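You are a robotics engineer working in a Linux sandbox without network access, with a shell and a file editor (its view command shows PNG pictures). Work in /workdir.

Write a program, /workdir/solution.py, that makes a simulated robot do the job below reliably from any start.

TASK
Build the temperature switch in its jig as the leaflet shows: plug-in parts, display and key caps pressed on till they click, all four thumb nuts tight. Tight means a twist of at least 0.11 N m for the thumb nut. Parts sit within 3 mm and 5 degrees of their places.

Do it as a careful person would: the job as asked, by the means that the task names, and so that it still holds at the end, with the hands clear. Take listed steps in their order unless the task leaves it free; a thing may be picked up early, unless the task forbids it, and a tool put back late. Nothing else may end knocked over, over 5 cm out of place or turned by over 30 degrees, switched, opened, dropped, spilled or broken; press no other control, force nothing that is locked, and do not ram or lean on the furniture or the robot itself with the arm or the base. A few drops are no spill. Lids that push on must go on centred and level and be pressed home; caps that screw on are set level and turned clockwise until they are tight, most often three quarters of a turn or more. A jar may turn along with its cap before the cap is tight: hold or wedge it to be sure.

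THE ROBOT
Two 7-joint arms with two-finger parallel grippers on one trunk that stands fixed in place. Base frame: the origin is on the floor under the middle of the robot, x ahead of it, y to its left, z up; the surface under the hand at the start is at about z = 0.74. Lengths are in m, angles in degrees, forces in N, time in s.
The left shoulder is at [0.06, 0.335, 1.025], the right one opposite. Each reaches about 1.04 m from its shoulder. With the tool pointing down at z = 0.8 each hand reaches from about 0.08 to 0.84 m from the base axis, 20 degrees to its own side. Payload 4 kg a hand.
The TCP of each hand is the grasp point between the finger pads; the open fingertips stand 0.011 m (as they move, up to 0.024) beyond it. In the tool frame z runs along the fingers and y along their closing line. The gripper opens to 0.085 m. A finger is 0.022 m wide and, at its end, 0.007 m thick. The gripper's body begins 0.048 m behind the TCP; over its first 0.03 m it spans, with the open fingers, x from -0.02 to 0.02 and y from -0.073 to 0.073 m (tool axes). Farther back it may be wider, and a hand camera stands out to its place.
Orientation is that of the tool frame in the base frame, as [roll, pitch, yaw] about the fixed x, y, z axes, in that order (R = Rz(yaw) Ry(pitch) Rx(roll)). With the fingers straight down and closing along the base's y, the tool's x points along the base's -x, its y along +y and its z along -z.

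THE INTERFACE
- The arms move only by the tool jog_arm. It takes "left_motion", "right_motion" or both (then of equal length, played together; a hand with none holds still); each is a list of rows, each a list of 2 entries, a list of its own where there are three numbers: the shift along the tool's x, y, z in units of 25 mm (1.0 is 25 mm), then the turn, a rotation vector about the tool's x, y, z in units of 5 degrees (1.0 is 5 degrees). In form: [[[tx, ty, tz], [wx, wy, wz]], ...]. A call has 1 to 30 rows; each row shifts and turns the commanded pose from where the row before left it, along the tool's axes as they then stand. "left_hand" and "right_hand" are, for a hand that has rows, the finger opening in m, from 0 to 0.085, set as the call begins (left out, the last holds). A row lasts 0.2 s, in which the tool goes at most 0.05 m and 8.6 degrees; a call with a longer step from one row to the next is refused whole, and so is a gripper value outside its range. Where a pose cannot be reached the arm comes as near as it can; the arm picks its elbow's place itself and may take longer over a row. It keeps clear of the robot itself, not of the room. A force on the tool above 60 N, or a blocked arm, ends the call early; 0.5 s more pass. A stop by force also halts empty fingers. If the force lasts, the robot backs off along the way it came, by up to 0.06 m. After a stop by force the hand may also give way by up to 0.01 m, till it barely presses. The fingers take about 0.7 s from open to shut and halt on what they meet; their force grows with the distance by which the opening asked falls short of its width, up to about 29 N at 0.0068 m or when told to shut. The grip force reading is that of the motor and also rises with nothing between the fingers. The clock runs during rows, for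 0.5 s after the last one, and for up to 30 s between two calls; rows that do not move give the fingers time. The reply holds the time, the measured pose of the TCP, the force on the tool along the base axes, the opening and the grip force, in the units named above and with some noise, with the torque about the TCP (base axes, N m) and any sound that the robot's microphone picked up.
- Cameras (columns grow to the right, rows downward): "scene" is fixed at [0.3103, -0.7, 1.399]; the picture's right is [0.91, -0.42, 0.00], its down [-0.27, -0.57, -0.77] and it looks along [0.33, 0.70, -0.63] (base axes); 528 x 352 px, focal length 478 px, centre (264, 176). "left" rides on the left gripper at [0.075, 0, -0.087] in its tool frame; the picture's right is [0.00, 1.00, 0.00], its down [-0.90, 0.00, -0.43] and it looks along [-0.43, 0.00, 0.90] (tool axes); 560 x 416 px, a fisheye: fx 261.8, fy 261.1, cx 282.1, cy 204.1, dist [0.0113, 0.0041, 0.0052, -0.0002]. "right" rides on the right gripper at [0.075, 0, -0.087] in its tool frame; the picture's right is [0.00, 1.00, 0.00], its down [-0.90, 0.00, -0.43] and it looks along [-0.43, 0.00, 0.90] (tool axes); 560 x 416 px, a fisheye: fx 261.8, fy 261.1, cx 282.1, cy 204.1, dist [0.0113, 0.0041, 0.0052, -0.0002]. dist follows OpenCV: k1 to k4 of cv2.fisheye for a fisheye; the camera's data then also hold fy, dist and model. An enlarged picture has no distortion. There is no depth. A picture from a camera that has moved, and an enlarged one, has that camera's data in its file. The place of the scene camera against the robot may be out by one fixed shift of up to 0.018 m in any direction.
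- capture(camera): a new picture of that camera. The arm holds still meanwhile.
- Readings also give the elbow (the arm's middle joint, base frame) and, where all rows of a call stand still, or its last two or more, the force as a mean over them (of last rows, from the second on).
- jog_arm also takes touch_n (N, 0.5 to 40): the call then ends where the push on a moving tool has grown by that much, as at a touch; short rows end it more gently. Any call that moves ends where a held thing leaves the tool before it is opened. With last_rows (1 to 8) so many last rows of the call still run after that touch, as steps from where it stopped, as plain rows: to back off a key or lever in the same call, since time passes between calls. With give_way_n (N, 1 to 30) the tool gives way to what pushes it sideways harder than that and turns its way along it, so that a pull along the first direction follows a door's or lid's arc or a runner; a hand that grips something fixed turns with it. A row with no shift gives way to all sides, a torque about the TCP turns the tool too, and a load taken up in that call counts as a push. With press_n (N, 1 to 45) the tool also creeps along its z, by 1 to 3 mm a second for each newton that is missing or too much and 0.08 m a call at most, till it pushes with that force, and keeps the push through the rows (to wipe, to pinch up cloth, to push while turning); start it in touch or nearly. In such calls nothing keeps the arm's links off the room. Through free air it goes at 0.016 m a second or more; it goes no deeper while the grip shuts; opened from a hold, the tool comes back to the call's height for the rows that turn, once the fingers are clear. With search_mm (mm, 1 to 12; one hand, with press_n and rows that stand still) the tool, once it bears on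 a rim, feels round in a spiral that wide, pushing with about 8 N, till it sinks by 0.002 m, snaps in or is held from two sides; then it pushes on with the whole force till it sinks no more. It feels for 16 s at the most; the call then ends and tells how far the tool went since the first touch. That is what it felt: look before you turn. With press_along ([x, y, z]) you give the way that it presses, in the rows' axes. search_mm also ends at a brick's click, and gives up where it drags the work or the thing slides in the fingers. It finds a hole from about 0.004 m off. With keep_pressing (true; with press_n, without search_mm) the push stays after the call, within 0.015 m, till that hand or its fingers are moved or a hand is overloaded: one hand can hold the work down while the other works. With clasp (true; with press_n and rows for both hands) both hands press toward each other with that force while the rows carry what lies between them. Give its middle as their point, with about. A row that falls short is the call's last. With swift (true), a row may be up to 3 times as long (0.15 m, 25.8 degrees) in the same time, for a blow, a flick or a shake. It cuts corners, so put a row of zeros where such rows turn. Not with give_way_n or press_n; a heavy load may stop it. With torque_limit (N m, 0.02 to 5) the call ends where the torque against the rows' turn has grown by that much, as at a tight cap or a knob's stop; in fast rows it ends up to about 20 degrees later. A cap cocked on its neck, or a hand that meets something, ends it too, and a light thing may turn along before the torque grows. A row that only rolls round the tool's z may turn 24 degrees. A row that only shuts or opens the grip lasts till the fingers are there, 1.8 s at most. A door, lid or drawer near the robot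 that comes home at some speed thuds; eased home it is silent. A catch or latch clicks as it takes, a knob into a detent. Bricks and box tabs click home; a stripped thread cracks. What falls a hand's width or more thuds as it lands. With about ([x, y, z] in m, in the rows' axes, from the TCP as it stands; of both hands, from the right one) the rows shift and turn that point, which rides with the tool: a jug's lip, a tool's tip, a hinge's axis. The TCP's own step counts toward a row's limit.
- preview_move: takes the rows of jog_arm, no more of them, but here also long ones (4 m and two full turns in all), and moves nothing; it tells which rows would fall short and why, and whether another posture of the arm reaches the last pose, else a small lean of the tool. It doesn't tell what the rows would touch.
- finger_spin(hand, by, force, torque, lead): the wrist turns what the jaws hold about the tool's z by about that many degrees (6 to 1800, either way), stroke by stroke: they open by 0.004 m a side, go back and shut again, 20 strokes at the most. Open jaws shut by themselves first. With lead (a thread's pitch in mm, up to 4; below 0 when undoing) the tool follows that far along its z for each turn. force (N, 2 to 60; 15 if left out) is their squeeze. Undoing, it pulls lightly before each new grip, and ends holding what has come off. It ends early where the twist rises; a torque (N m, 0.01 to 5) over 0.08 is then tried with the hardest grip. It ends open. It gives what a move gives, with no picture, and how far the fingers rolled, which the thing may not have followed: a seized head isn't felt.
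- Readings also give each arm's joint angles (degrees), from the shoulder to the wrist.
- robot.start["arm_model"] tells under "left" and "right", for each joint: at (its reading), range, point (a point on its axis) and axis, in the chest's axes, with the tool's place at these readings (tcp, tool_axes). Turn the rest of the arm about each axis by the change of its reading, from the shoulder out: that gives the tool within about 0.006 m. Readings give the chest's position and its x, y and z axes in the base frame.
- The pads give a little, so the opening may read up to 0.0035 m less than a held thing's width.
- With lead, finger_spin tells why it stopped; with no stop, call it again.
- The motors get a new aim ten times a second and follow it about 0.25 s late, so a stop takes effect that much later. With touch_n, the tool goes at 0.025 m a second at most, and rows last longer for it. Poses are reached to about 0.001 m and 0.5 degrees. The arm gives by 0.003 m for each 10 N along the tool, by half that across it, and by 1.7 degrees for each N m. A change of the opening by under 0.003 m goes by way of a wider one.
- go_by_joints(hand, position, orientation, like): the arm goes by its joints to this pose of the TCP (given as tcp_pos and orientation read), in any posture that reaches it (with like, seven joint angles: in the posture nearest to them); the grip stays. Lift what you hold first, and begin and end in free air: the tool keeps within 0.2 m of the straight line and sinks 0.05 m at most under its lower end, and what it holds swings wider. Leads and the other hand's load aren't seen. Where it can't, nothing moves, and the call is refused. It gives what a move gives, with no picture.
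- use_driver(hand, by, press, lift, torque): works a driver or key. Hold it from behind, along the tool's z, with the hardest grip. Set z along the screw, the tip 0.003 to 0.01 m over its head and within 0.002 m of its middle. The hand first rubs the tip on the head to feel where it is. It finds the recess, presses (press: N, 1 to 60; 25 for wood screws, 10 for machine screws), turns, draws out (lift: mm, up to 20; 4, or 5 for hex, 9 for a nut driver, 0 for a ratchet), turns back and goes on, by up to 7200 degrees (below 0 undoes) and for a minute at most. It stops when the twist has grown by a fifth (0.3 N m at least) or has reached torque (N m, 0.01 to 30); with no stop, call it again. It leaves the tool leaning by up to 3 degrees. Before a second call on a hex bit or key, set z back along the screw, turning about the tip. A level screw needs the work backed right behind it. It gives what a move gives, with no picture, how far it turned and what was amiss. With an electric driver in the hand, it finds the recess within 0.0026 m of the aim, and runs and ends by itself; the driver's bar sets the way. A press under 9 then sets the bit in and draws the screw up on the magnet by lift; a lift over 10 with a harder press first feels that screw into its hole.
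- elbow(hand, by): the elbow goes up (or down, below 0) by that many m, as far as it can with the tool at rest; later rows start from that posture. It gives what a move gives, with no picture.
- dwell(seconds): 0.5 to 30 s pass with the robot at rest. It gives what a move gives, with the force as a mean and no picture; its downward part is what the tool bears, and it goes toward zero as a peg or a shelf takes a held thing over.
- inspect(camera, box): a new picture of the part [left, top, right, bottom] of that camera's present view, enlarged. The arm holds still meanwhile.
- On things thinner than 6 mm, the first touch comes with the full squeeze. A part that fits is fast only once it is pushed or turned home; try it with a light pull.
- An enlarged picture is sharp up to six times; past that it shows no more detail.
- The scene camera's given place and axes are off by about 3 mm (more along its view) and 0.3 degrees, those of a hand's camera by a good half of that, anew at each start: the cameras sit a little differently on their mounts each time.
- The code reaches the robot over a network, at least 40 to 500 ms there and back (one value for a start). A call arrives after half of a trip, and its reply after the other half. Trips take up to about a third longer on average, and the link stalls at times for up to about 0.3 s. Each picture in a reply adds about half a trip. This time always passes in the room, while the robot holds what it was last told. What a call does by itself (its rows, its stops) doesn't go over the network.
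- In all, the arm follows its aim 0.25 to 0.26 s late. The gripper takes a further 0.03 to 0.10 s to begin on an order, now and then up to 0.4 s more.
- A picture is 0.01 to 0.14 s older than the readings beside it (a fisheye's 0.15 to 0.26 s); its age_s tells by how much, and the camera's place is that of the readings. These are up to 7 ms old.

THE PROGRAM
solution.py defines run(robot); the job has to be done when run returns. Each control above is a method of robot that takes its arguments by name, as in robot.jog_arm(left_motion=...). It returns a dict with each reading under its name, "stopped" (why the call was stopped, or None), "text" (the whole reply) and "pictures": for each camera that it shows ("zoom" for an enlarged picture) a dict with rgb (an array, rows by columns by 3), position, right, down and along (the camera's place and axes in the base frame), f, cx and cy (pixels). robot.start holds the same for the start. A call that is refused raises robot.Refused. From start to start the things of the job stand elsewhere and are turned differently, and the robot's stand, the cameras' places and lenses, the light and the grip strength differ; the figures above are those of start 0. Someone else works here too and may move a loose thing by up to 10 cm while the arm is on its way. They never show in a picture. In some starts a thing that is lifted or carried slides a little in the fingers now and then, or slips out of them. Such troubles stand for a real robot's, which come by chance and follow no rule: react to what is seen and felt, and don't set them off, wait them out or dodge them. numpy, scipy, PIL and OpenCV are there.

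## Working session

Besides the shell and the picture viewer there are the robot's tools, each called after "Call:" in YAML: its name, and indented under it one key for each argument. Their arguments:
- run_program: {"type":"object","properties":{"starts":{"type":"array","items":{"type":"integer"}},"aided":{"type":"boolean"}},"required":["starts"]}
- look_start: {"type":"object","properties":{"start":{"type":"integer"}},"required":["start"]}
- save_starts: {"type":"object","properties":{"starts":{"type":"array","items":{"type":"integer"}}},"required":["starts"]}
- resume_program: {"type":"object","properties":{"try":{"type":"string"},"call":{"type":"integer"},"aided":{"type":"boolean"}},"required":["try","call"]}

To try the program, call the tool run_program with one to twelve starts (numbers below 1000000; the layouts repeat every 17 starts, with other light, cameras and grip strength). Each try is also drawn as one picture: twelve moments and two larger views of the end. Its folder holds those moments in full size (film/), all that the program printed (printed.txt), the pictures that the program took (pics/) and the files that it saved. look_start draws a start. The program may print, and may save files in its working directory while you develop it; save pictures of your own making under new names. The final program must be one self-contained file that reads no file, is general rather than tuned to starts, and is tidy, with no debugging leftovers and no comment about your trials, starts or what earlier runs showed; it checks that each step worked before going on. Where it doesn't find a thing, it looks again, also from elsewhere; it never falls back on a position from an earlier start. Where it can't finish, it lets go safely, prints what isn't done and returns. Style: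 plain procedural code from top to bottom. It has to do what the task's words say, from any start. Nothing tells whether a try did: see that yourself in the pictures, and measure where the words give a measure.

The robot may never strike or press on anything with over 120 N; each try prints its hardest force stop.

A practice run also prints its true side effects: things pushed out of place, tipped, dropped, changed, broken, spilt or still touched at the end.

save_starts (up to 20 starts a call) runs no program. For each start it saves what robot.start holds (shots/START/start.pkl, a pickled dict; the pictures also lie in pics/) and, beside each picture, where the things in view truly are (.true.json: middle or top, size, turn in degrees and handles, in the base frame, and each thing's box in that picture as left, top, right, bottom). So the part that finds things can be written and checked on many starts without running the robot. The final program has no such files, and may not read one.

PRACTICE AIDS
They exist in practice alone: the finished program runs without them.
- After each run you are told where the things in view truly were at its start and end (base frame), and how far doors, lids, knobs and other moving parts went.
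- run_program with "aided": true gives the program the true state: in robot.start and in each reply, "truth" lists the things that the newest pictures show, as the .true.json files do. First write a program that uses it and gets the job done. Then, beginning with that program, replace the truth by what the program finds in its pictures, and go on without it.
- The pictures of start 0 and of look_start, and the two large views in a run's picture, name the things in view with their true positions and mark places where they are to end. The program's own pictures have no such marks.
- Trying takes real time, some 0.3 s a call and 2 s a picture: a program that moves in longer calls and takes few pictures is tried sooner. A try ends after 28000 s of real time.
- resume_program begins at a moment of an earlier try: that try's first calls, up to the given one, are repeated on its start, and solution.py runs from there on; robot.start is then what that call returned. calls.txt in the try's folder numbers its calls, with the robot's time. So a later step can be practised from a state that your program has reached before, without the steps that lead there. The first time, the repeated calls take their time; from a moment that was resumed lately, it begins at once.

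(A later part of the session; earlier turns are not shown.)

View /tmp/a.png

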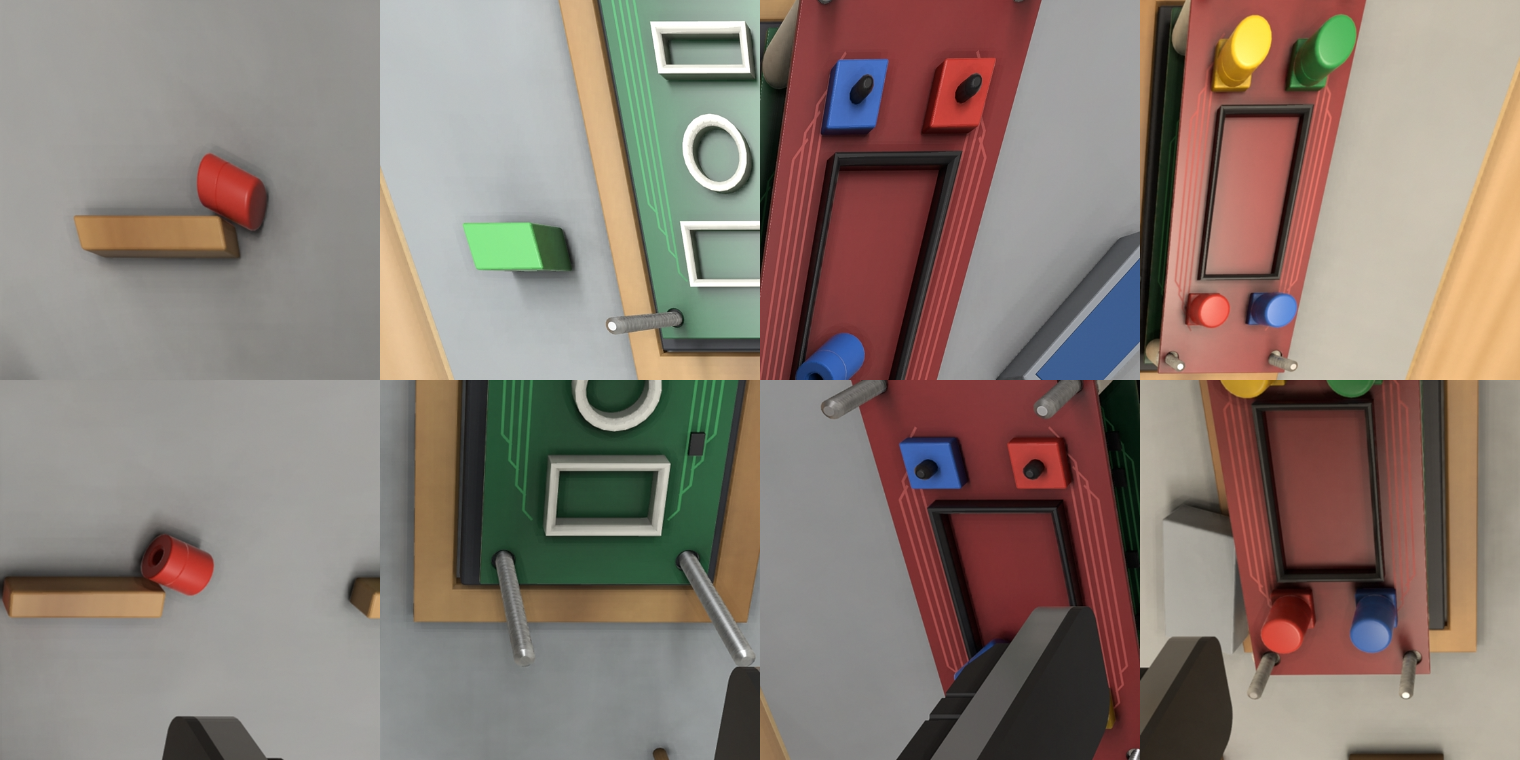

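```bash
cd /workdir; ls; ls dev; wc -l src/*.py; cat src/a_*.py src/b_*.py
```

```text
dev
pics
runs
shots
solution.py
src
start0
__pycache__
base.py
big.sh
build.py
collect.py
dims.py
drops.py
e1.py
ed.py
ends.sh
exp.py
fit0.py
hook.py
inst.py
lib.py
mont.py
recal.py
show.sh
src_023
src_024
src_028
src_032
src_033
stat0.py
stuck.py
t1.py
t10.py
t11.py
t12.py
t2.py
t20.py
t21.py
t22.py
t23.py
t24.py
t3.py
t4.py
t5.py
t6.py
t7.py
t8.py
t9.py
truths.py
  262 src/a_motion.py
  146 src/b_models.py
  244 src/c_vision.py
  169 src/d_survey.py
  183 src/e_find.py
  186 src/f_grasp.py
  263 src/g_work.py
 1453 total
"""Builds the temperature switch in its jig, step by step as the leaflet shows.

Lengths are in mm and angles in degrees. Poses are 4 x 4 matrices in the base frame. A part's own frame has its origin
in the middle of its foot, X along the case to the right, Y to the back and Z up.
"""
from itertools import product
from types import SimpleNamespace

import cv2
import numpy as np
from scipy.optimize import least_squares
from scipy.spatial.transform import Rotation

SIDE = {'left': 1, 'right': -1}
X, Y, Z = np.eye(3)
DOWN = np.diag([-1., 1., -1., 1.])
STILL = [[0, 0, 0], [0, 0, 0]]
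UPPER_ARM, FOREARM, WRIST_TO_TCP, LONGEST_REACH = 420.8, 314.4, 309.5, 727
FINGER_SECTIONS = ((0, 7, 11), (4, 7, 11), (6.5, 14, 8), (11, 7, 11), (14, 14, 8), (20, 7, 11), (26, 14, 11), (38, 14, 14),
                   (46, 30, 20), (56, 33, 20))  # distance from the tip, thickness, half width
PARKED, PARKED_JOINTS = np.array([430, 400, 1020]), [-20, 12, -12, 98, 2, 70, 98]
S = SimpleNamespace()


# ---------------------------------------------------------------- poses

def unit(v):
    return v / np.maximum(np.linalg.norm(v, axis=-1, keepdims=True), 1e-9)


def shift(*v):
    pose = np.eye(4)
    pose[:3, 3] = np.hstack(v)
    return pose


def turn(rotation_vector):
    pose = np.eye(4)
    pose[:3, :3] = cv2.Rodrigues(np.radians(np.asarray(rotation_vector, float)))[0]
    return pose


def inverse(pose):
    return np.linalg.inv(pose)


def carry(pose, points):
    return np.asarray(points, float) @ pose[:3, :3].T + pose[:3, 3]


def placed(position, pose):
    """The orientation of pose at another position."""
    return shift(position - pose[:3, 3]) @ pose


def rotation_of(pose):
    return np.degrees(Rotation.from_matrix(pose[:3, :3]).as_rotvec())


def angle_between(a, b):
    return np.degrees(np.arccos(np.clip(np.dot(unit(a), unit(b)), -1, 1)))


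def tilt_of(pose):
    return angle_between(Z, pose[:3, 2])


def swing(a, b):
    """The shortest rotation vector that takes direction a to direction b."""
    return unit(np.cross(a, b)) * angle_between(a, b)


def pointing_down(position, yaw):
    return shift(position) @ turn(Z * yaw) @ DOWN


# ---------------------------------------------------------------- arms

def tool(hand):
    pose = shift(np.array(S.reply[hand + '_tcp_pos']) * 1000)
    pose[:3, :3] = Rotation.from_euler('xyz', S.reply[hand + '_orientation'], degrees=True).as_matrix()
    return pose


def opening(hand):
    return S.reply[hand + '_opening'] * 1000


def tip_length(width):
    """How far the fingertips stand beyond the TCP at this opening."""
    return np.interp(width, [0, 24, 38, 51, 70, 85], [24.0, 23.9, 22.6, 20.6, 16.3, 11.0])


def shoulder(hand):
    return np.array([60, 335 * SIDE[hand], 1025.])


def posture(hand, poses, swivel=30):
    """Distance from shoulder to wrist, bend of the wrist and roll of the hand, for one pose or a stack of them."""
    arm = poses[..., :3, 3] - WRIST_TO_TCP * poses[..., :3, 2] - shoulder(hand)
    reach = np.linalg.norm(arm, axis=-1, keepdims=True)
    along = arm / reach
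    across = unit(np.cross(Z, along))
    outward = np.cos(np.radians(swivel)) * np.cross(along, across) + np.sin(np.radians(swivel)) * SIDE[hand] * across
    part = np.minimum((reach ** 2 + UPPER_ARM ** 2 - FOREARM ** 2) / (2 * reach), UPPER_ARM)
    forearm = unit(arm - part * along - np.sqrt(UPPER_ARM ** 2 - part ** 2) * outward)
    x, y, z = np.einsum('...ij,...i->j...', poses[..., :3, :3], forearm)
    return reach[..., 0], np.degrees(np.arccos(z)), -np.degrees(np.arctan2(SIDE[hand] * y, x))


def reachable(hand, poses):
    """Whether the arm gets there clear of its joint limits, the trunk and the other hand, wherever it puts its elbow."""
    x, y, _ = np.moveaxis(poses[..., :3, 3] - WRIST_TO_TCP * poses[..., :3, 2], -1, 0)
    good = (x > 290) & (SIDE[hand] * y > -260) & (np.hypot(x - PARKED[0], SIDE[hand] * y + PARKED[1]) > 230)
    for swivel in (10, 60):
        reach, bend, roll = posture(hand, poses, swivel)
        good = good & (reach < LONGEST_REACH) & (reach > 420) & (bend > 22) & (bend < 110) & (abs(roll) < 158)
    return good


def lean_and_yaw(pose):
    lean = swing(-Z, pose[:3, 2])
    upright = turn(-lean) @ pose
    return lean, np.degrees(np.arctan2(-upright[1, 0], -upright[0, 0]))


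def rows_between(hand, start, goal, step):
    """Rows of jog_arm along a straight line, easing in and out; the hand rolls the way round that its last joint allows."""
    (lean, yaw), (goal_lean, goal_yaw) = lean_and_yaw(start), lean_and_yaw(goal)
    way, roll = goal[:3, 3] - start[:3, 3], (goal_yaw - yaw + 180) % 360 - 180
    if abs(roll) > 25:
        by_joint = SIDE[hand] * (posture(hand, start)[2] - posture(hand, goal)[2])
        roll += 360 * round((by_joint - roll) / 360)
    size = max(np.linalg.norm(way) / step, (abs(roll) + np.linalg.norm(goal_lean - lean)) / 8.3)
    if size < 1e-4:
        return []
    count = int(size) + 3 if size > 0.1 else 1
    pace = np.minimum(np.minimum(np.arange(count) + 1, count - np.arange(count)), 3)
    rows, last = [], start
    for t in np.cumsum(pace) / pace.sum():
        pose = shift(start[:3, 3] + way * t) @ turn(lean + (goal_lean - lean) * t) @ turn(Z * (yaw + roll * t)) @ DOWN
        change, last = inverse(last) @ pose, pose
        rows.append([(change[:3, 3] / 25).tolist(), (rotation_of(change) / 5).tolist()])
    return rows


def jog(hand, rows, width=None, **options):
    """Plays the rows and tells whether they ran to their end."""
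    if width is not None:
        options[hand + '_hand'] = float(np.clip(width, 0, 85)) / 1000
    for first in range(0, len(rows), 30):
        S.reply = S.robot.jog_arm(**{hand + '_motion': rows[first:first + 30]}, **options)
        S.clicked |= any(sound in str(S.reply.get('heard')) for sound in ('snap', 'click'))
        if S.reply['stopped']:
            break
    if S.reply['stopped'] or 'press_n' in options:
        S.aim[hand] = tool(hand)
    return not S.reply['stopped']


def move(hand, *goals, step=45, rest=1, width=None, **options):
    """Goes through the poses in straight lines and tells whether the last one was reached."""
    rows, last = [], S.aim[hand]
    for goal in goals:
        rows, last = rows + rows_between(hand, last, goal, step), goal
    if not jog(hand, rows + [STILL] * rest, width, **options):
        return False
    error = inverse(last) @ tool(hand)
    arrived = np.linalg.norm(error[:3, 3]) < 6 and np.linalg.norm(rotation_of(error)) < 3
    S.aim[hand] = last @ shift(0.3 * error[:3, 3]) @ turn(0.3 * rotation_of(error)) if arrived else tool(hand)
    return arrived


def settle(hand, goal, within):
    """Corrects what the joints' friction leaves: a sideways error, or too deep a reach."""
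    for _ in range(6):
        error = (inverse(goal) @ tool(hand))[:3, 3]
        if np.linalg.norm(error[:2]) < within and error[2] < 0.9 or not move(hand, goal @ shift(-0.3 * error), rest=2, touch_n=4):
            return


def hand_points(width):
    """Points on the fingers, the gripper's body, the wrist and the camera, in the tool frame."""
    points = []
    for depth, thick, half in FINGER_SECTIONS:
        points += [(x, side * (width / 2 + y), tip_length(width) - depth)
                   for x, y, side in product(np.linspace(-half, half, 8), (0, thick / 2, thick), (1, -1))]
    points += [(45 * np.cos(a), 50 * np.sin(a), z) for a, z in product(np.arange(20) * np.pi / 10, range(-80, -320, -20))]
    points += product((50, 75, 102), range(-22, 23, 11), (-68, -85, -105, -125))
    points += product((-45, -62), range(-26, 27, 13), (-75, -90, -105, -125))
    points += product((-20, 0, 20), range(-60, 61, 15), (-48, -62))
    return np.array(points)


def hand_and_load():
    if S.held is None:
        return hand_points(85)
    return np.vstack([hand_points(S.held.width), carry(S.held.pose, corners_of(S.held.part))])


def hang_of(pose):
    """How far the hand or its load reaches under the TCP."""
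    return max(25, -(hand_and_load() @ pose[2, :3]).min())


def hang_between(*poses):
    """The same at its worst, while the hand rolls and leans from one pose to the other."""
    x, y, z = hand_and_load().T
    leans = np.radians(np.linspace(0, max(angle_between(-Z, pose[:3, 2]) for pose in poses), 8))[:, None]
    return max(25, (np.hypot(x, y) * np.sin(leans) + z * np.cos(leans)).max())


def above(pose, hang=None):
    """Backed off steeply till all that hangs under the TCP clears the studs."""
    aside = -pose[:2, 2] / max(-pose[2, 2], 2 * np.linalg.norm(pose[:2, 2]))
    return shift(np.array([*aside, 1]) * max(0, S.mat + 66 + (hang or hang_of(pose)) - pose[2, 3])) @ pose


def drawn_in(hand, pose):
    """Drawn toward the robot till it is within reach and the hand can turn there, clear of leaflet and bins."""
    for _ in range(40):
        if posture(hand, pose)[0] < LONGEST_REACH and (map_at(S.wall_distance, pose[:3, 3]) > 85 or pose[2, 3] > S.mat + 200):
            break
        pose = shift(5 * unit(np.array([500, 100 * SIDE[hand]]) - pose[:2, 3]), 0) @ pose
    return pose


def park(hand):
    """Takes the hand out of the way and leaves the arm in a posture from which it reaches its side of the table."""
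    start = above(S.aim[hand])
    high = placed(np.maximum(drawn_in(hand, start)[:3, 3], [0, -1000, S.mat + 170]), start)
    rest = pointing_down(PARKED * [1, SIDE[hand], 1], 90 * SIDE[hand])
    arrived = move(hand, start, high, rest) or S.reply['stopped'] and move(hand, above(S.aim[hand]), high, rest)
    if arrived and abs(np.subtract(S.reply[hand + '_joint angles'], PARKED_JOINTS)).max() < 60:
        return
    try:
        S.reply = S.robot.go_by_joints(hand=hand, position=(rest[:3, 3] / 1000).tolist(), like=PARKED_JOINTS,
                                       orientation=Rotation.from_matrix(rest[:3, :3]).as_euler('xyz', degrees=True).tolist())
    except S.robot.Refused:
        print('The', hand, 'arm cannot get out of the way.')
    S.aim[hand] = tool(hand)


def travel(hand, goal, rest=1, width=None):
    """Up, across and gently down to the goal. An arm that falls short tries once more from its resting posture."""
    for again in (False, True):
        if again:
            park(hand)
        start, end, hang = above(S.aim[hand]), above(goal), hang_between(S.aim[hand], goal)
        across, low = [drawn_in(hand, above(pose, hang)) for pose in (start, end)], end[2, 3] > goal[2, 3]
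        arrived = move(hand, start, *across, end, rest=1 if low else rest, width=width)
        arrived = arrived and (not low or move(hand, goal, step=10, rest=rest, touch_n=5))
        if arrived or S.reply['stopped']:
            break
    return arrived


def take_turn(hand):
    """Only one hand at a time is over the table."""
    if S.working not in (hand, None):
        park(S.working)
    S.working = hand


# ---------------------------------------------------------------- shapes of the parts
# An edge sample is a row: point, direction, the normals of the two faces that meet there, radius of the rounding, length.

SQUARE = ((-1, -1), (1, -1), (1, 1), (-1, 1))


def line(start, end, normal_a=Z, normal_b=Z, radius=0.0):
    start, end = np.array(start, float), np.array(end, float)
    length = np.linalg.norm(end - start)
    count = int(np.clip(length / 1.2, 2, 14))
    return [[*(start + (end - start) * (i + 0.5) / count), *unit(end - start), *normal_a, *normal_b, radius, length / count]
            for i in range(count)]


def ring(x, y, z, diameter, normal=Z, rounding=None):
    """A printed circle or a hole; with a rounding, the rim of a cylinder."""
    count = int(np.clip(diameter * 2.6, 8, 28))
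    inset = rounding or 0
    spokes = [np.array([np.cos(a), np.sin(a), 0]) for a in np.arange(count) * 2 * np.pi / count]
    return [[*([x, y, z] + spoke * (diameter / 2 - inset) - normal * inset), *np.cross(Z, spoke), *normal,
             *(spoke if rounding else normal), inset, np.pi * diameter / count] for spoke in spokes]


def polygon(corners, normal=Z):
    return [row for a, b in zip(corners, corners[1:] + corners[:1]) for row in line(a, b, normal, normal)]


def rectangle(x, y, z, length, width, normal=Z):
    return polygon([(x + i * length / 2, y + j * width / 2, z) for i, j in SQUARE], normal)


def shaft(x, y, low, high, diameter):
    """The two sides of a cylinder, wherever it is seen from."""
    return line((x, y, low), (x, y, high), 0 * Z, 0 * Z, diameter / 2) + line((x, y, high), (x, y, low), 0 * Z, 0 * Z, diameter / 2)


def block(size, rounding=0.5):
    half, rows = np.array(size) / 2 - rounding, []
    for (along, a, b), i, j in product(((X, Y, Z), (Y, Z, X), (Z, X, Y)), (1, -1), (1, -1)):
        middle = Z * size[2] / 2 + (i * a + j * b) * half
        rows += line(middle - along * half, middle + along * half, i * a, j * b, rounding)
    return rows


def cylinder(size, rounding=0.5):
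    return shaft(0, 0, rounding, size[2] - rounding, size[0]) + ring(0, 0, size[2], size[0], Z, rounding) + ring(0, 0, 0, size[0], -Z, rounding)


def model(colour, area, size, shape, marks=(), rounding=0.5, **traits):
    """area: of its patch of colour from above. tips: height of the fingertips over its foot when it is fitted.
    spots: points and their colours. either_way: may be fitted turned end for end. reversible: also upside down.
    raised: heights over the ground at which to look for its foot. lettering: pale strokes on its top.
    socket: width and height of the sockets by which a board can be gripped, and places for that along X."""
    usual = dict(colour=colour, area=area, size=np.array(size, float), round=shape is cylinder, large=size[0] > 100,
                 edges=np.array((shape(size, rounding) if shape else []) + list(marks)),
                 spots=[(np.array(size) * (0.25 * i, 0.25 * j, 0.6), colour) for i, j in SQUARE],
                 either_way=shape is cylinder, reversible=False, raised=(0,), lettering=[], socket=None)
    return SimpleNamespace(**{**usual, **traits})


def corners_of(part):
    return np.array(list(product((-0.5, 0.5), (-0.5, 0.5), (0, 1)))) * part.size


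def middle_of(part, pose):
    return carry(pose, Z * part.size[2] / 2)


def extent(part, direction):
    if part.round:
        return part.size[0] * np.hypot(*direction[:2]) + part.size[2] * abs(direction[2])
    return abs(direction) @ part.size


def at_each(places, make):
    return [row for x, y in places for row in make(x, y)]


STUDS = [(52, 20.5), (-52, -20.5), (-52, 20.5), (52, -20.5)]
STUD_TOP = 46.15
KEYS = {'green': (34, -11.5), 'yellow': (34, 11.5), 'blue': (-34, -11.5), 'red': (-34, 11.5)}
BOARD = ([row for row in block((115.8, 50.85, 1.6), 0) if row[2] > 1.5] + rectangle(0, 0, 0, 115.8, 50.85, -Z)
         + at_each(STUDS, lambda x, y: ring(x, y, 1.6, 5.25) + ring(x, y, 0, 5.25, -Z)))

MODELS = {
    'jig': model('dark', 7500, (144.7, 79.8, STUD_TOP), None,
                 rectangle(0, 0, -1.6, 144.7, 79.8) + polygon([(-8.7, -13.85, 0.4), (0, -24.6, 0.4), (8.7, -13.85, 0.4)])
                 + at_each(STUDS, lambda x, y: shaft(x, y, 8, 44, 4) + ring(x, y, STUD_TOP, 1.9)),
                 spots=[((0, -18, 0), 'white'), ((0, 18, 0), 'dark'), ((0, 35, -2), 'wood')], raised=(3, 6, 9)),
    'studs': model(None, 0, (108, 45, STUD_TOP), None, at_each(STUDS, lambda x, y: shaft(x, y, 32, 44, 4) + ring(x, y, STUD_TOP, 1.9))),
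    'power board': model('green', 6300, (115.8, 50.85, 1.6), None,
                         BOARD + rectangle(-35, 0, 6.55, 20.35, 23.85) + rectangle(-11, 0, 6.55, 10.45, 23.85)
                         + ring(11, 0, 6.55, 17.35) + rectangle(35, 0, 6.55, 16.9, 24.85),
                         spots=[((30 * i, 19 * j, 1.6), 'green') for i, j in SQUARE],
                         tips=-2.5, raised=(0, 9, 12), socket=(23.85, 6.55, (-11, -20, -28, 28))),
    'display board': model('red', 6300, (115.8, 50.85, 1.6), None,
                           BOARD + rectangle(0, 0, 5.8, 48.65, 28.7)
                           + at_each(KEYS.values(), lambda x, y: rectangle(x, y, 4.9, 10.95, 10.95)),
                           spots=[((x + 3.8 * i, y + 3.8 * j, 4.9), colour) for colour, (x, y) in KEYS.items() for i, j in SQUARE],
                           tips=-2.5, raised=(0, 9, 12), socket=(28.7, 5.8, (0, -8, 8, -16, 16))),
    'cover': model('dark', 10500, (124, 59, 41.05), block,
                   rectangle(0, 0, 41.1, 51.4, 31.5) + at_each(STUDS, lambda x, y: ring(x, y, 41.05, 4.75))
                   + at_each(KEYS.values(), lambda x, y: ring(x, y, 41.1, 17.8) + ring(x, y, 41.1, 14.1)),
                   spots=[((x + 5.65 * i, y + 5.65 * j, 41), colour) for colour, (x, y) in KEYS.items() for i, j in SQUARE],
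                   tips=24),
    'connector': model('green', 390, (11.8, 20, 15.9), block,
                       ring(0, 5, 16.05, 3.6) + ring(0, -5, 16.05, 3.6)
                       + at_each(SQUARE, lambda x, y: polygon([(6 * x, 5 * y + 1.8 * i, 9.65 + 2 * j) for i, j in SQUARE], x * X)),
                       0.7, tips=7, either_way=True),
    'buzzer': model('dark', 190, (11.9, 11.9, 15), cylinder, ring(0, 0, 15, 2.5), 0.75, tips=7),
    'fuse': model('orange', 160, (5.7, 19, 18), block,
                  [row for i in (1, -1) for row in rectangle(0, 6 * i, 18, 1.45, 2.85) + line((2.7 * i, -9, 5.3), (2.7 * i, 9, 5.3), i * X, i * X)],
                  1, tips=7.5, either_way=True),
    'relay': model('blue', 400, (15.3, 18.9, 16.7), block, (), 0.9, tips=7,
                   lettering=[[(-4.7, 1), (-3.7, 1.6), (-3.7, -1.4)], [(-4.7, -1.45), (0, -1.45)],
                              [(-1.8, 1), (-1, 1.6), (-0.1, 1), (-1.8, -1.2)], [(2.4, 1.6), (3.7, -1.5), (5, 1.6)]]),
    'pillar': model('white', 90, (10, 10, 22), cylinder, ring(0, 0, 22, 4.6) + ring(0, 0, 0, 4.6, -Z), 0.05,
                    spots=[((0, 0, 11), 'pale')], tips=12, reversible=True),
    'display': model('blue', 800, (44, 24, 11.55), block, rectangle(0, 0, 11.55, 39.05, 19), 0.4, tips=5.7, either_way=True),
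    'nut': model('yellow', 205, (15, 15, 11), None,
                 shaft(0, 0, 3, 11, 14.65) + ring(0, 0, 11, 14.65, Z, 0.05) + ring(0, 0, 3, 14.65, -Z, 0.05) + ring(0, 0, 11, 4.25)
                 + ring(0, 0, 0, 9.6, -Z) + ring(0, 0, 0, 4.25, -Z), tips=6, round=True, either_way=True),
    **{colour + ' cap': model(colour, 145, (10.8, 10.8, 11.85), None,
                              shaft(0, 0, 0, 11.2, 10.8) + ring(0, 0, 11.85, 10.8, Z, 0.7) + ring(0, 0, 0, 10.8, -Z, 0.05) + ring(0, 0, 0, 4, -Z),
                              tips=4, round=True, either_way=True) for colour in KEYS},
}


def seat(name, host, x, y, z, entry, closing=0, rests=0):
    """A part's place on its host. entry: how far over that place it first meets the host. closing: turn of the grip.
    rests: how far over that place it comes to rest before it is screwed down."""
    return SimpleNamespace(name=name, host=host, offset=shift(x, y, z) @ turn(Z * closing), entry=entry, rests=rests, clicks='board' in host)


LEAFLET = [
    seat('power board', 'studs', 0, 0, 5, STUD_TOP - 5),
    *[seat(name, 'power board', x, 0, 1.6, 5.1) for name, x in (('connector', 35), ('buzzer', 11), ('fuse', -11), ('relay', -35))],
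    *[seat('pillar', 'studs', x, y, 6.6, STUD_TOP - 6.6, 45 * np.sign(x * y)) for x, y in STUDS],
    seat('display board', 'studs', 0, 0, 28.6, STUD_TOP - 28.6),
    *[seat(colour + ' cap', 'display board', x, y, 5.4, 4, 60 * np.sign(x * y)) for colour, (x, y) in KEYS.items()],
    seat('display', 'display board', 0, 0, 1.6, 4.2),
    seat('cover', 'studs', 0, 0, 0, STUD_TOP),
    *[seat('nut', 'cover', x, y, 41, STUD_TOP - 41, 45 * np.sign(x * y), 4) for x, y in STUDS],
]
```

```bash
cd /workdir; cat src/c_*.py src/d_*.py
```

```text
# ---------------------------------------------------------------- pictures

def stated_camera(picture):
    camera = shift(np.array(picture['position']) * 1000)
    camera[:3, :3] = Rotation.from_matrix(np.array([picture['right'], picture['down'], picture['along']]).T).as_matrix()
    return camera


def view_of(hand, picture):
    """The camera's place is reckoned from the tool's, so that what a hand sees and where it goes agree."""
    camera = placed((tool(hand) @ S.camera_on_tool[hand])[:3, 3], stated_camera(picture))
    tones = np.log(cv2.GaussianBlur(picture['rgb'].astype(np.float32), (0, 0), 0.9) + 12)
    return SimpleNamespace(hand=hand, camera=camera, f=picture['f'], centre=np.array([picture['cx'], picture['cy']]) - 0.5, tones=tones)


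def look(hand, point, radius):
    """An enlarged picture of what lies within radius of the point."""
    ray = carry(inverse(tool(hand) @ S.camera_on_tool[hand]), point)
    middle = np.array([282, 204]) + 262 * np.radians(angle_between(Z, ray)) * unit(ray[:2])
    half = max(46, 262 * np.arctan(radius / np.linalg.norm(ray)))
    middle = np.clip(middle, 10, [550, 406])
    box = np.clip([*(middle - half), *(middle + half)], 0, [560, 416, 560, 416])
    return view_of(hand, S.robot.inspect(camera=hand, box=[int(v) for v in box])['pictures']['zoom'])


def camera_of(view):
    return view.camera @ S.mount[view.hand]


def pixels(view, points, to_camera=None):
    seen = carry(inverse(camera_of(view)) if to_camera is None else to_camera, points)
    return view.centre + view.f * seen[..., :2] / np.maximum(seen[..., 2:], 1)


def sample(view, places):
    places = places.astype(np.float32)
    return cv2.remap(view.tones, places[..., 0], places[..., 1], cv2.INTER_LINEAR, borderMode=cv2.BORDER_REPLICATE)


def in_picture(view, places):
    return ((places > 3) & (places < np.array(view.tones.shape[1::-1]) - 4)).all(-1)


def from_above(view, corner, shape, cell):
    """The picture on a level grid that starts at corner (rows along x, columns along y), and where it has content."""
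    rows, columns = np.indices(shape)
    places = pixels(view, corner + cell * np.stack([rows, columns, 0 * rows], -1))
    blur = 0.4 * cell * view.f / (camera_of(view)[2, 3] - corner[2])
    soft = SimpleNamespace(tones=cv2.GaussianBlur(view.tones, (0, 0), max(blur, 0.3)))
    return sample(soft, places), in_picture(view, places)


def onto_level(view, points, z):
    """Where the camera's rays through the points meet the level z."""
    eye = camera_of(view)[:3, 3]
    return eye + (points - eye) * ((z - eye[2]) / (points[..., 2:] - eye[2]))


def colours(hand, tones, ground_light):
    """Masks of the colours that matter, with the camera's colour cast taken out."""
    red, blue = np.moveaxis(tones[..., ::2] - tones[..., 1:2] - S.cast[hand], -1, 0)
    light = tones.mean(-1) - ground_light
    grey = np.hypot(red, blue) < 0.11
    return {'blue': (blue - red > 0.28) & (blue > 0.11),
            'green': (red + blue < -0.14) & (red < -0.08),
            'red': (red > 0.27) & (blue > -0.45 * red),
            'orange': (red > 0.33) & (blue <= -0.45 * red) & (blue > -2.2 * red),
            'yellow': (blue < np.where(light > 0.25, -0.1, -0.38)) & (red > -0.08) & (blue <= -2.2 * red),
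            'white': grey & (light > 0.14),
            'dark': (np.hypot(red, blue) < 0.17) & (light < -0.42),
            'dim': (np.hypot(red, blue) < 0.14) & (cv2.medianBlur(light.astype(np.float32), 5) < 0.02),
            'grey': grey,
            'pale': (np.hypot(red, blue) < 0.3) & (light > -1),
            'wood': (red > 0.09) & (red < 0.36) & (abs(blue + 1.3 * red) < 0.11)}


# ---------------------------------------------------------------- fitting a shape to pictures

def outline(part, pose, view):
    """The edges that the camera can see: points and directions in the part's frame, and their lengths as seen."""
    point, direction, normal_a, normal_b, radius, length = np.split(part.edges, [3, 6, 9, 12, 13], axis=1)
    ray = unit(carry(inverse(pose), camera_of(view)[:3, 3]) - point)
    facing_a, facing_b = (ray * normal_a).sum(1), (ray * normal_b).sum(1)
    across, outward = np.cross(direction, ray), unit(normal_a + normal_b)
    smooth = ~outward.any(1)
    side = np.where((across * outward).sum(1) < 0, -1, 1)[:, None]
    outward = np.where((smooth | (facing_a * facing_b < 0))[:, None], side * unit(across), outward)
    seen = smooth | (np.maximum(facing_a, facing_b) > 0.15)
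    return (point + radius * outward)[seen], direction[seen], (length[:, 0] * np.linalg.norm(across, axis=1))[seen]


def edge_maps(view, corner, count, cell):
    """How clearly an edge runs through each cell of a level grid, for eight directions."""
    tones, inside = from_above(view, corner, (count, count), cell)
    along_x, along_y = np.gradient(tones, axis=(0, 1))
    slopes = [np.linalg.norm(np.cos(a) * along_y - np.sin(a) * along_x, axis=2) for a in np.arange(8) * np.pi / 8]
    maps = []
    for k, slope in enumerate(slopes):
        sharp = np.maximum(slope - np.maximum(slopes[k - 4], cv2.GaussianBlur(slope, (0, 0), 3)), 0) ** 2
        maps.append(np.where(inside, cv2.dilate(sharp / (sharp + 0.025 ** 2), np.ones((3, 3))) - 0.4, 0).astype(np.float32))
    return maps


def search(part, views, guesses, span):
    """Slides each guess up to span along x and y to where the pictures show its edges best. Best first."""
    cell = max(0.4, part.size.max() / 110)
    middle = np.mean([middle_of(part, pose) for pose in guesses], axis=0)
    steps, margin = int(span / cell), int((0.6 * np.linalg.norm(part.size) + 15) / cell)
    corner = middle - (steps + margin) * cell * (X + Y)
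    maps = [edge_maps(view, corner, 2 * (steps + margin) + 1, cell) for view in views]
    results = []
    for pose in guesses:
        score = np.zeros((2 * steps + 1, 2 * steps + 1), np.float32)
        for view, edges in zip(views, maps):
            points, directions, lengths = outline(part, pose, view)
            start, end = (onto_level(view, carry(pose, p), middle[2]) for p in (points, points + 0.1 * directions))
            kinds = np.round(np.arctan2(*(end - start).T[1::-1]) * 8 / np.pi).astype(int) % 8
            cells = np.clip(np.round((start - corner)[:, :2] / cell).astype(int) - steps, 0, 2 * margin)
            for kind, (i, j), length in zip(kinds.tolist(), cells.tolist(), lengths.tolist()):
                score += length * edges[kind][i:i + len(score), j:j + len(score)]
        best = np.array(np.unravel_index(np.argmax(score), score.shape))
        results.append((score.max(), shift((best - steps) * cell, 0) @ pose))
    return sorted(results, key=lambda result: -result[0])


def match_edges(part, pose, view, reach):
    """Looks across each edge of the model, up to reach, for the nearest clear edge in the picture."""
    points, directions, lengths = outline(part, pose, view)
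    places = pixels(view, carry(pose, points))
    along = unit(pixels(view, carry(pose, points + 0.1 * directions)) - places)
    across = along[:, ::-1] * [-1, 1]
    scale = view.f / np.linalg.norm(camera_of(view)[:3, 3] - middle_of(part, pose))
    width = max(reach * scale, 1.5)
    offsets = np.arange(-round(2 * width) - 3, round(2 * width) + 4) / 2
    profile = sum(sample(view, (places + along * t)[:, None] + across[:, None] * offsets[:, None]) for t in (-2, 0, 2)) / 3
    slope, offsets = np.linalg.norm(profile[:, 2:] - profile[:, :-2], axis=2), offsets[2:-2]
    before, here, after = slope[:, :-2], slope[:, 1:-1], slope[:, 2:]
    clear = here ** 2 / (here ** 2 + 0.02 ** 2) * ((here >= before) & (here > after))
    pick = np.arange(len(points)), np.argmax(clear * here ** 0.5 * np.exp(-(offsets / width) ** 2), axis=1)
    bend = np.minimum((before - 2 * here + after)[pick], -1e-6)
    offset = offsets[pick[1]] + np.clip(0.25 * (before - after)[pick] / bend, -0.25, 0.25)
    lengths = lengths * in_picture(view, places)
    return SimpleNamespace(points=points, found=places + across * offset[:, None], across=across, scale=scale,
                           lengths=lengths, clear=clear[pick], error=offset / scale)


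def nudge(part, pose, change):
    """The pose shifted along the part's axes and turned about its middle."""
    return pose @ shift(Z * part.size[2] / 2 + change[:3]) @ turn(change[3:6]) @ shift(-Z * part.size[2] / 2)


FREE, LEVEL, FLAT = (9, 9, 9, 20, 20, 20), (9, 9, 9, 0, 0, 20), (9, 9, 0, 0, 0, 20)


def fit(part, views, pose, freedom=FREE, reaches=(1.5, 0.8, 0.4, 0.3), calibrate=False):
    """The pose that lays the model's edges on those of the pictures. With calibrate, corrects the cameras' mounts too."""
    hands = list(SIDE) if calibrate else []
    spread = np.hstack([freedom] + [(3, 3, 3, 0.4, 0.4, 0.4)] * len(hands))

    def apply(x):
        change = (x * spread).reshape(-1, 6)
        return nudge(part, start, change[0]), {**S.mount, **{h: shift(c[:3]) @ turn(c[3:]) for h, c in zip(hands, change[1:])}}

    def misfit(x):
        trial, mounts = apply(x)
        errors = [((pixels(v, m.points, inverse(v.camera @ mounts[v.hand]) @ trial) - m.found) * m.across).sum(1) / m.scale
                  for v, m in zip(views, matches)]
        return np.concatenate(errors)

    start, x = pose, np.zeros(len(spread))
    for reach in reaches:
        matches = [match_edges(part, pose, view, reach) for view in views]
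        trust = np.concatenate([m.clear * np.minimum(m.lengths, 2) for m in matches])
        slopes = np.array([misfit(x + 1e-3 * step) - misfit(x - 1e-3 * step) for step in np.eye(len(x))]).T / 2e-3
        for _ in range(4):
            errors = misfit(x)
            weighted = slopes.T * trust / (1 + (errors / (0.3 * reach)) ** 2) / 0.3 ** 2
            x = x - np.linalg.solve(weighted @ slopes + np.eye(len(x)), weighted @ errors + x)
        pose, S.mount = apply(x)
    return pose


def agreement(part, views, pose):
    """Length of the model's edges that the pictures show, and length of all that should be seen."""
    matches = [match_edges(part, pose, view, 0.4) for view in views]
    return (sum(m.lengths @ (m.clear * np.exp(-(m.error / max(0.3, 1.2 / m.scale)) ** 2)) for m in matches),
            sum(m.lengths.sum() for m in matches) + 1e-6)


def share_seen(part, views, pose):
    return np.divide(*agreement(part, views, pose))


def has_colours(part, views, pose):
    """The largest share of the part's spots that show their colour in one picture."""
    shares = []
    for view in views:
        tones = sample(view, pixels(view, carry(pose, [point for point, _ in part.spots]))[None])[0]
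        masks = colours(view.hand, tones, np.percentile(view.tones[::8, ::8].mean(2), 65))
        hidden = part.large and carry(inverse(pose), camera_of(view)[:3, 3])[2] < part.size[2]
        shares.append(np.mean([masks[part.colour if hidden else colour][i] for i, (_, colour) in enumerate(part.spots)]))
    return max(shares)


def legibility(part, views, pose):
    """Over zero where the pictures show the lettering on the part's top the right way round, under zero where they should but don't."""
    if not part.lettering:
        return 0
    strokes = [np.round(10 * np.array(stroke) + [62, 30]).astype(np.int32) for stroke in part.lettering]
    pattern = cv2.GaussianBlur(cv2.polylines(np.zeros((61, 125), np.float32), strokes, False, 1, 6), (0, 0), 2)
    top = np.stack(np.meshgrid(np.arange(-70, 71) / 10, np.arange(-40, 41) / 10, part.size[2]), -1)[:, :, 0]
    return max([cv2.matchTemplate(sample(view, pixels(view, carry(pose, top))).mean(2), pattern, cv2.TM_CCOEFF_NORMED).max() - 0.5
                for view in views if unit(carry(inverse(pose), camera_of(view)[:3, 3]))[2] > 0.25], default=0)


def resting_poses(part, place, levels, lying):
    """The ways in which the part may rest at this place: upright, or else on any other face."""
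    faces = [0 * X]
    if lying:
        faces = [X * 90, X * 180] if part.round else [X * 90, X * -90, Y * 90, Y * -90, X * 180]
    poses = []
    for face, level in product(faces, levels):
        height = abs(turn(face)[2, :3]) @ part.size / 2
        yaws = [0] if part.round and face[0] != 90 else np.arange(0, 360, 6 if part.size.max() < 30 else 4)
        poses += [shift(place[:2], level + height) @ turn(Z * yaw) @ turn(face) @ shift(-Z * part.size[2] / 2) for yaw in yaws]
    return poses


def best_fit(part, views, guesses, span, freedom=FREE):
    """Refines the best few guesses, each also turned end for end. Gives merit, share of edges seen and pose."""
    tried, results = [], []
    for _, pose in search(part, views, guesses, span):
        if len(tried) < 5 and all(abs(pose - other)[:3, :3].max() > 0.3 or abs(pose - other).max() > 3 for other in tried):
            tried.append(pose)
            pose = fit(part, views, pose, freedom, np.array([5, 3.5, 2, 1, 0.8]) * max(0.4, part.size.max() / 150))
            may_be_upturned = freedom == FREE and (not part.large or tilt_of(pose) > 30)
            for flip in [0 * Z] + ([] if part.round else [Z * 180]) + ([X * 180, Y * 180] if may_be_upturned else []):
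                twin = fit(part, views, nudge(part, pose, np.hstack([0 * Z, flip])), freedom, (0.4, 0.3))
                shown, expected = agreement(part, views, twin)
                if has_colours(part, views, twin) >= 0.5:
                    results.append((shown - 0.4 * expected + 80 * legibility(part, views, twin), shown / expected, twin))
    return max(results, key=lambda result: result[0], default=(-np.inf, 0, guesses[0]))


# ---------------------------------------------------------------- survey of the table

MAP_CORNER, MAP_SHAPE, UNSEEN = np.array([300., -580.]), (700, 1160), 55
MAT_THICKNESS, BASE_OVER_MAT = 11, 6
BLOB_COLOURS = ('blue', 'green', 'red', 'orange', 'yellow', 'white', 'dark', 'wood')


def disc(radius):
    return cv2.getStructuringElement(cv2.MORPH_ELLIPSE, (2 * radius + 1, 2 * radius + 1))


def opened(mask, radius):
    return cv2.morphologyEx(mask.astype(np.uint8), cv2.MORPH_OPEN, disc(radius))


def painted(heights, points, value):
    """Raises the map to value within the convex outline of the points."""
    hull = cv2.convexHull(np.round((points[:, :2] - MAP_CORNER)[:, ::-1] * 16).astype(np.int32))
    return np.maximum(heights, cv2.fillConvexPoly(np.zeros_like(heights), hull, float(value), shift=4))


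def map_at(grid, points):
    cells = np.clip(np.round(points[..., :2] - MAP_CORNER).astype(int), 0, np.array(MAP_SHAPE) - 1)
    return grid[cells[..., 0], cells[..., 1]]


def overview(offset=(0, 0)):
    """Eight pictures that cover the table between them."""
    views = []
    for hand in sorted(SIDE, key=lambda h: h != S.working):
        take_turn(hand)
        for y in (70 + offset[1], 300 + offset[1]):
            travel(hand, pointing_down([650 + offset[0], SIDE[hand] * (y + 75), 1010], 90 * SIDE[hand]), width=85, rest=3)
            views += [look(hand, [x, SIDE[hand] * (y + 40), S.mat], 158) for x in (540, 765)]
    return views


def chart(views):
    """Finds the mat, the tall things beside it and the patches of colour that may be parts."""
    flats = [from_above(view, np.array([*MAP_CORNER, S.mat]), MAP_SHAPE, 1) for view in views]
    for hand in SIDE:
        tones = np.vstack([flat[inside][::7] for view, (flat, inside) in zip(views, flats) if view.hand == hand])
        chroma = tones[:, ::2] - tones[:, 1:2]
        S.cast[hand] = np.median(chroma[abs(chroma[:, 0] - chroma[:, 1]) < 0.2], axis=0)
    seen = np.any([inside for _, inside in flats], axis=0)
    plain, wood = seen.copy(), np.zeros_like(seen)
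    for view, (flat, inside) in zip(views, flats):
        masks = colours(view.hand, flat, 0)
        smooth = np.hypot(*np.gradient(flat.mean(2))) < 0.035
        plain &= ~inside | masks['grey'] & smooth
        wood |= inside & masks['wood']
    _, labels, stats, _ = cv2.connectedComponentsWithStats(opened(plain, 3))
    plain = labels == 1 + np.argmax(stats[1:, cv2.CC_STAT_AREA])
    centre, size, angle = cv2.minAreaRect(np.argwhere(plain).astype(np.float32))
    rim = cv2.boxPoints((centre, np.array(size) + 7, angle)) + MAP_CORNER
    S.on_mat = painted(np.zeros(MAP_SHAPE, np.float32), rim, 1) > 0
    S.blobs, pale = [], np.zeros_like(seen)
    for view, (flat, inside) in zip(views, flats):
        known = (plain & inside).astype(np.float32)
        light = flat.mean(2)
        weight, total = (cv2.blur(cv2.blur(image, (45, 45)), (45, 45)) for image in (known, known * light))
        usual = (known * light).sum() / max(known.sum(), 1)
        masks = colours(view.hand, flat, (total + 0.02 * usual) / (weight + 0.02))
        ground = inside & (masks['wood'] | S.on_mat & masks['grey'] & ~masks['dark'])
        masks['wood'] = masks['wood'] & (cv2.erode(S.on_mat.astype(np.uint8), disc(7)) > 0)
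        pale |= inside & ~masks['dark']
        S.blobs += [blob for colour in BLOB_COLOURS for blob in blobs_in(view, masks[colour] & inside, ground, inside, colour)]
        shining = opened(sharply_outlined(flat) & masks['dim'], 4) & inside
        S.blobs += [blob for blob in blobs_in(view, shining, ground, inside, 'dark') if likeness(MODELS['buzzer'], blob) > 0.68]
    S.blobs.sort(key=lambda blob: blob.slant)
    S.blobs = [blob for i, blob in enumerate(S.blobs) if not any(
        other.colour == blob.colour and other.view is not blob.view and other.area > 0.5 * blob.area
        and np.linalg.norm(other.place - blob.place) < 3 + 0.7 * other.area ** 0.5 for other in S.blobs[:i])]
    walls = tall_things(seen & ~wood & ~S.on_mat & pale)
    S.wall_distance = cv2.distanceTransform(1 - walls, cv2.DIST_L2, 5) - cv2.distanceTransform(walls, cv2.DIST_L2, 5)
    S.chart_is_new = True


def tall_things(mask):
    """The large areas of the mask, with their holes and bays filled."""
    walls = np.zeros(MAP_SHAPE, np.uint8)
    for contour in cv2.findContours(opened(mask, 6), cv2.RETR_EXTERNAL, cv2.CHAIN_APPROX_SIMPLE)[0]:
        area, hull = cv2.contourArea(contour), cv2.convexHull(contour)
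        if area > 4000:
            cv2.fillPoly(walls, [hull if cv2.contourArea(hull) < 1.5 * area else contour], 1)
    return cv2.morphologyEx(walls, cv2.MORPH_CLOSE, disc(20))


def sharply_outlined(flat):
    """All but the large smooth areas. Unlike shadows, things have a sharp outline."""
    smooth = np.linalg.norm(np.gradient(flat, axis=(0, 1)), axis=(0, 3)) < 0.075
    _, labels, stats, _ = cv2.connectedComponentsWithStats(smooth.astype(np.uint8), connectivity=4)
    return ~smooth | (stats[labels, cv2.CC_STAT_AREA] < 400)


def blobs_in(view, mask, ground, inside, colour):
    """Patches of the mask that have mat or table round most of them."""
    mask = opened(cv2.morphologyEx(mask.astype(np.uint8), cv2.MORPH_CLOSE, disc(1)), 1)
    blobs = []
    for contour in cv2.findContours(mask, cv2.RETR_EXTERNAL, cv2.CHAIN_APPROX_NONE)[0]:
        hull = cv2.convexHull(contour)[:, 0, ::-1].astype(float)
        area, middle = cv2.contourArea(cv2.convexHull(contour)) + len(contour) / 2, contour[:, 0, ::-1].mean(0)
        edge = contour[:, 0, ::-1] + 0.0
        around = [edge + unit(edge - middle) * distance + MAP_CORNER for distance in (4, 8, 12)]
        grounded = max(map_at(ground, band).sum() / max(map_at(inside, band).sum(), 0.5 * len(band)) for band in around)
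        if not {'dark': 100, 'wood': 4}.get(colour, 10) < area < 18000 or grounded < (0.55 if area < 2000 else 0.35):
            continue
        height = S.mat + {'white': 20, 'wood': 3}.get(colour, 9)
        points = onto_level(view, np.column_stack([hull + MAP_CORNER, np.full(len(hull), S.mat)]), height)
        place = onto_level(view, np.array([*(middle + MAP_CORNER), S.mat]), height)
        slant = angle_between(Z, camera_of(view)[:3, 3] - place) + 90 * (not map_at(inside, around[0]).all())
        blobs.append(SimpleNamespace(colour=colour, place=place, points=points, area=area, slant=slant, view=view))
    return blobs


def likeness(part, blob):
    """The share of the edges of the upright part that the patch's picture shows."""
    if part.large or blob.view is None:
        return 0.7
    return best_fit(part, [blob.view], resting_poses(part, blob.place, [map_at(ground_heights(), blob.place)], False), 7, FLAT)[1]


def encloses(points, point, margin):
    """Whether the point lies within the outline of the points, as seen from above."""
    return cv2.pointPolygonTest(cv2.convexHull(points[:, :2].astype(np.float32)), point[:2].tolist(), True) > -margin


def covers(part, pose, point, margin):
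    return encloses(carry(pose, corners_of(part)), point, margin)


def on_jig(point, margin=0):
    return S.jig is not None and covers(MODELS['jig'], S.jig, point, margin)


def forget(part, pose):
    """Strikes the patches that belong to this part from the chart."""
    S.blobs = [blob for blob in S.blobs
               if blob.area > 4 * part.area or not covers(part, pose, blob.place, 2 if blob.colour == 'wood' else 5)]


def remember(part, pose):
    points = carry(pose, corners_of(part))
    S.blobs.append(SimpleNamespace(colour=part.colour, place=middle_of(part, pose), points=points, area=part.area, view=None))


def ground_heights():
    return np.where(S.on_mat, S.mat, S.mat - MAT_THICKNESS).astype(np.float32)


def obstacle_heights():
    """The height of whatever stands on each square mm."""
    heights = ground_heights() + 3.5 * np.clip(-S.wall_distance, 0, 80)
    heights[:, :UNSEEN] = heights[:, -UNSEEN:] = S.mat + 120
    for blob in S.blobs:
        if not on_jig(blob.place):
            tall = 8 if blob.colour == 'wood' else 50 if blob.colour == 'dark' and blob.area > 2000 else 21
            heights = painted(heights, blob.points, S.mat + tall)
    heights = painted(heights, carry(S.jig, corners_of(MODELS['jig'])), S.jig[2, 3])
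    for points in S.left_behind:
        heights = painted(heights, points, points[:, 2].max())
    for x, y in STUDS:
        heights = painted(heights, carry(S.hosts['studs'], [(x + 2 * i, y + 2 * j, 0) for i, j in SQUARE]), S.jig[2, 3] + STUD_TOP)
    for part, pose in S.built:
        points = carry(pose, corners_of(part))
        heights = painted(heights, points, points[:, 2].max())
    return heights
```

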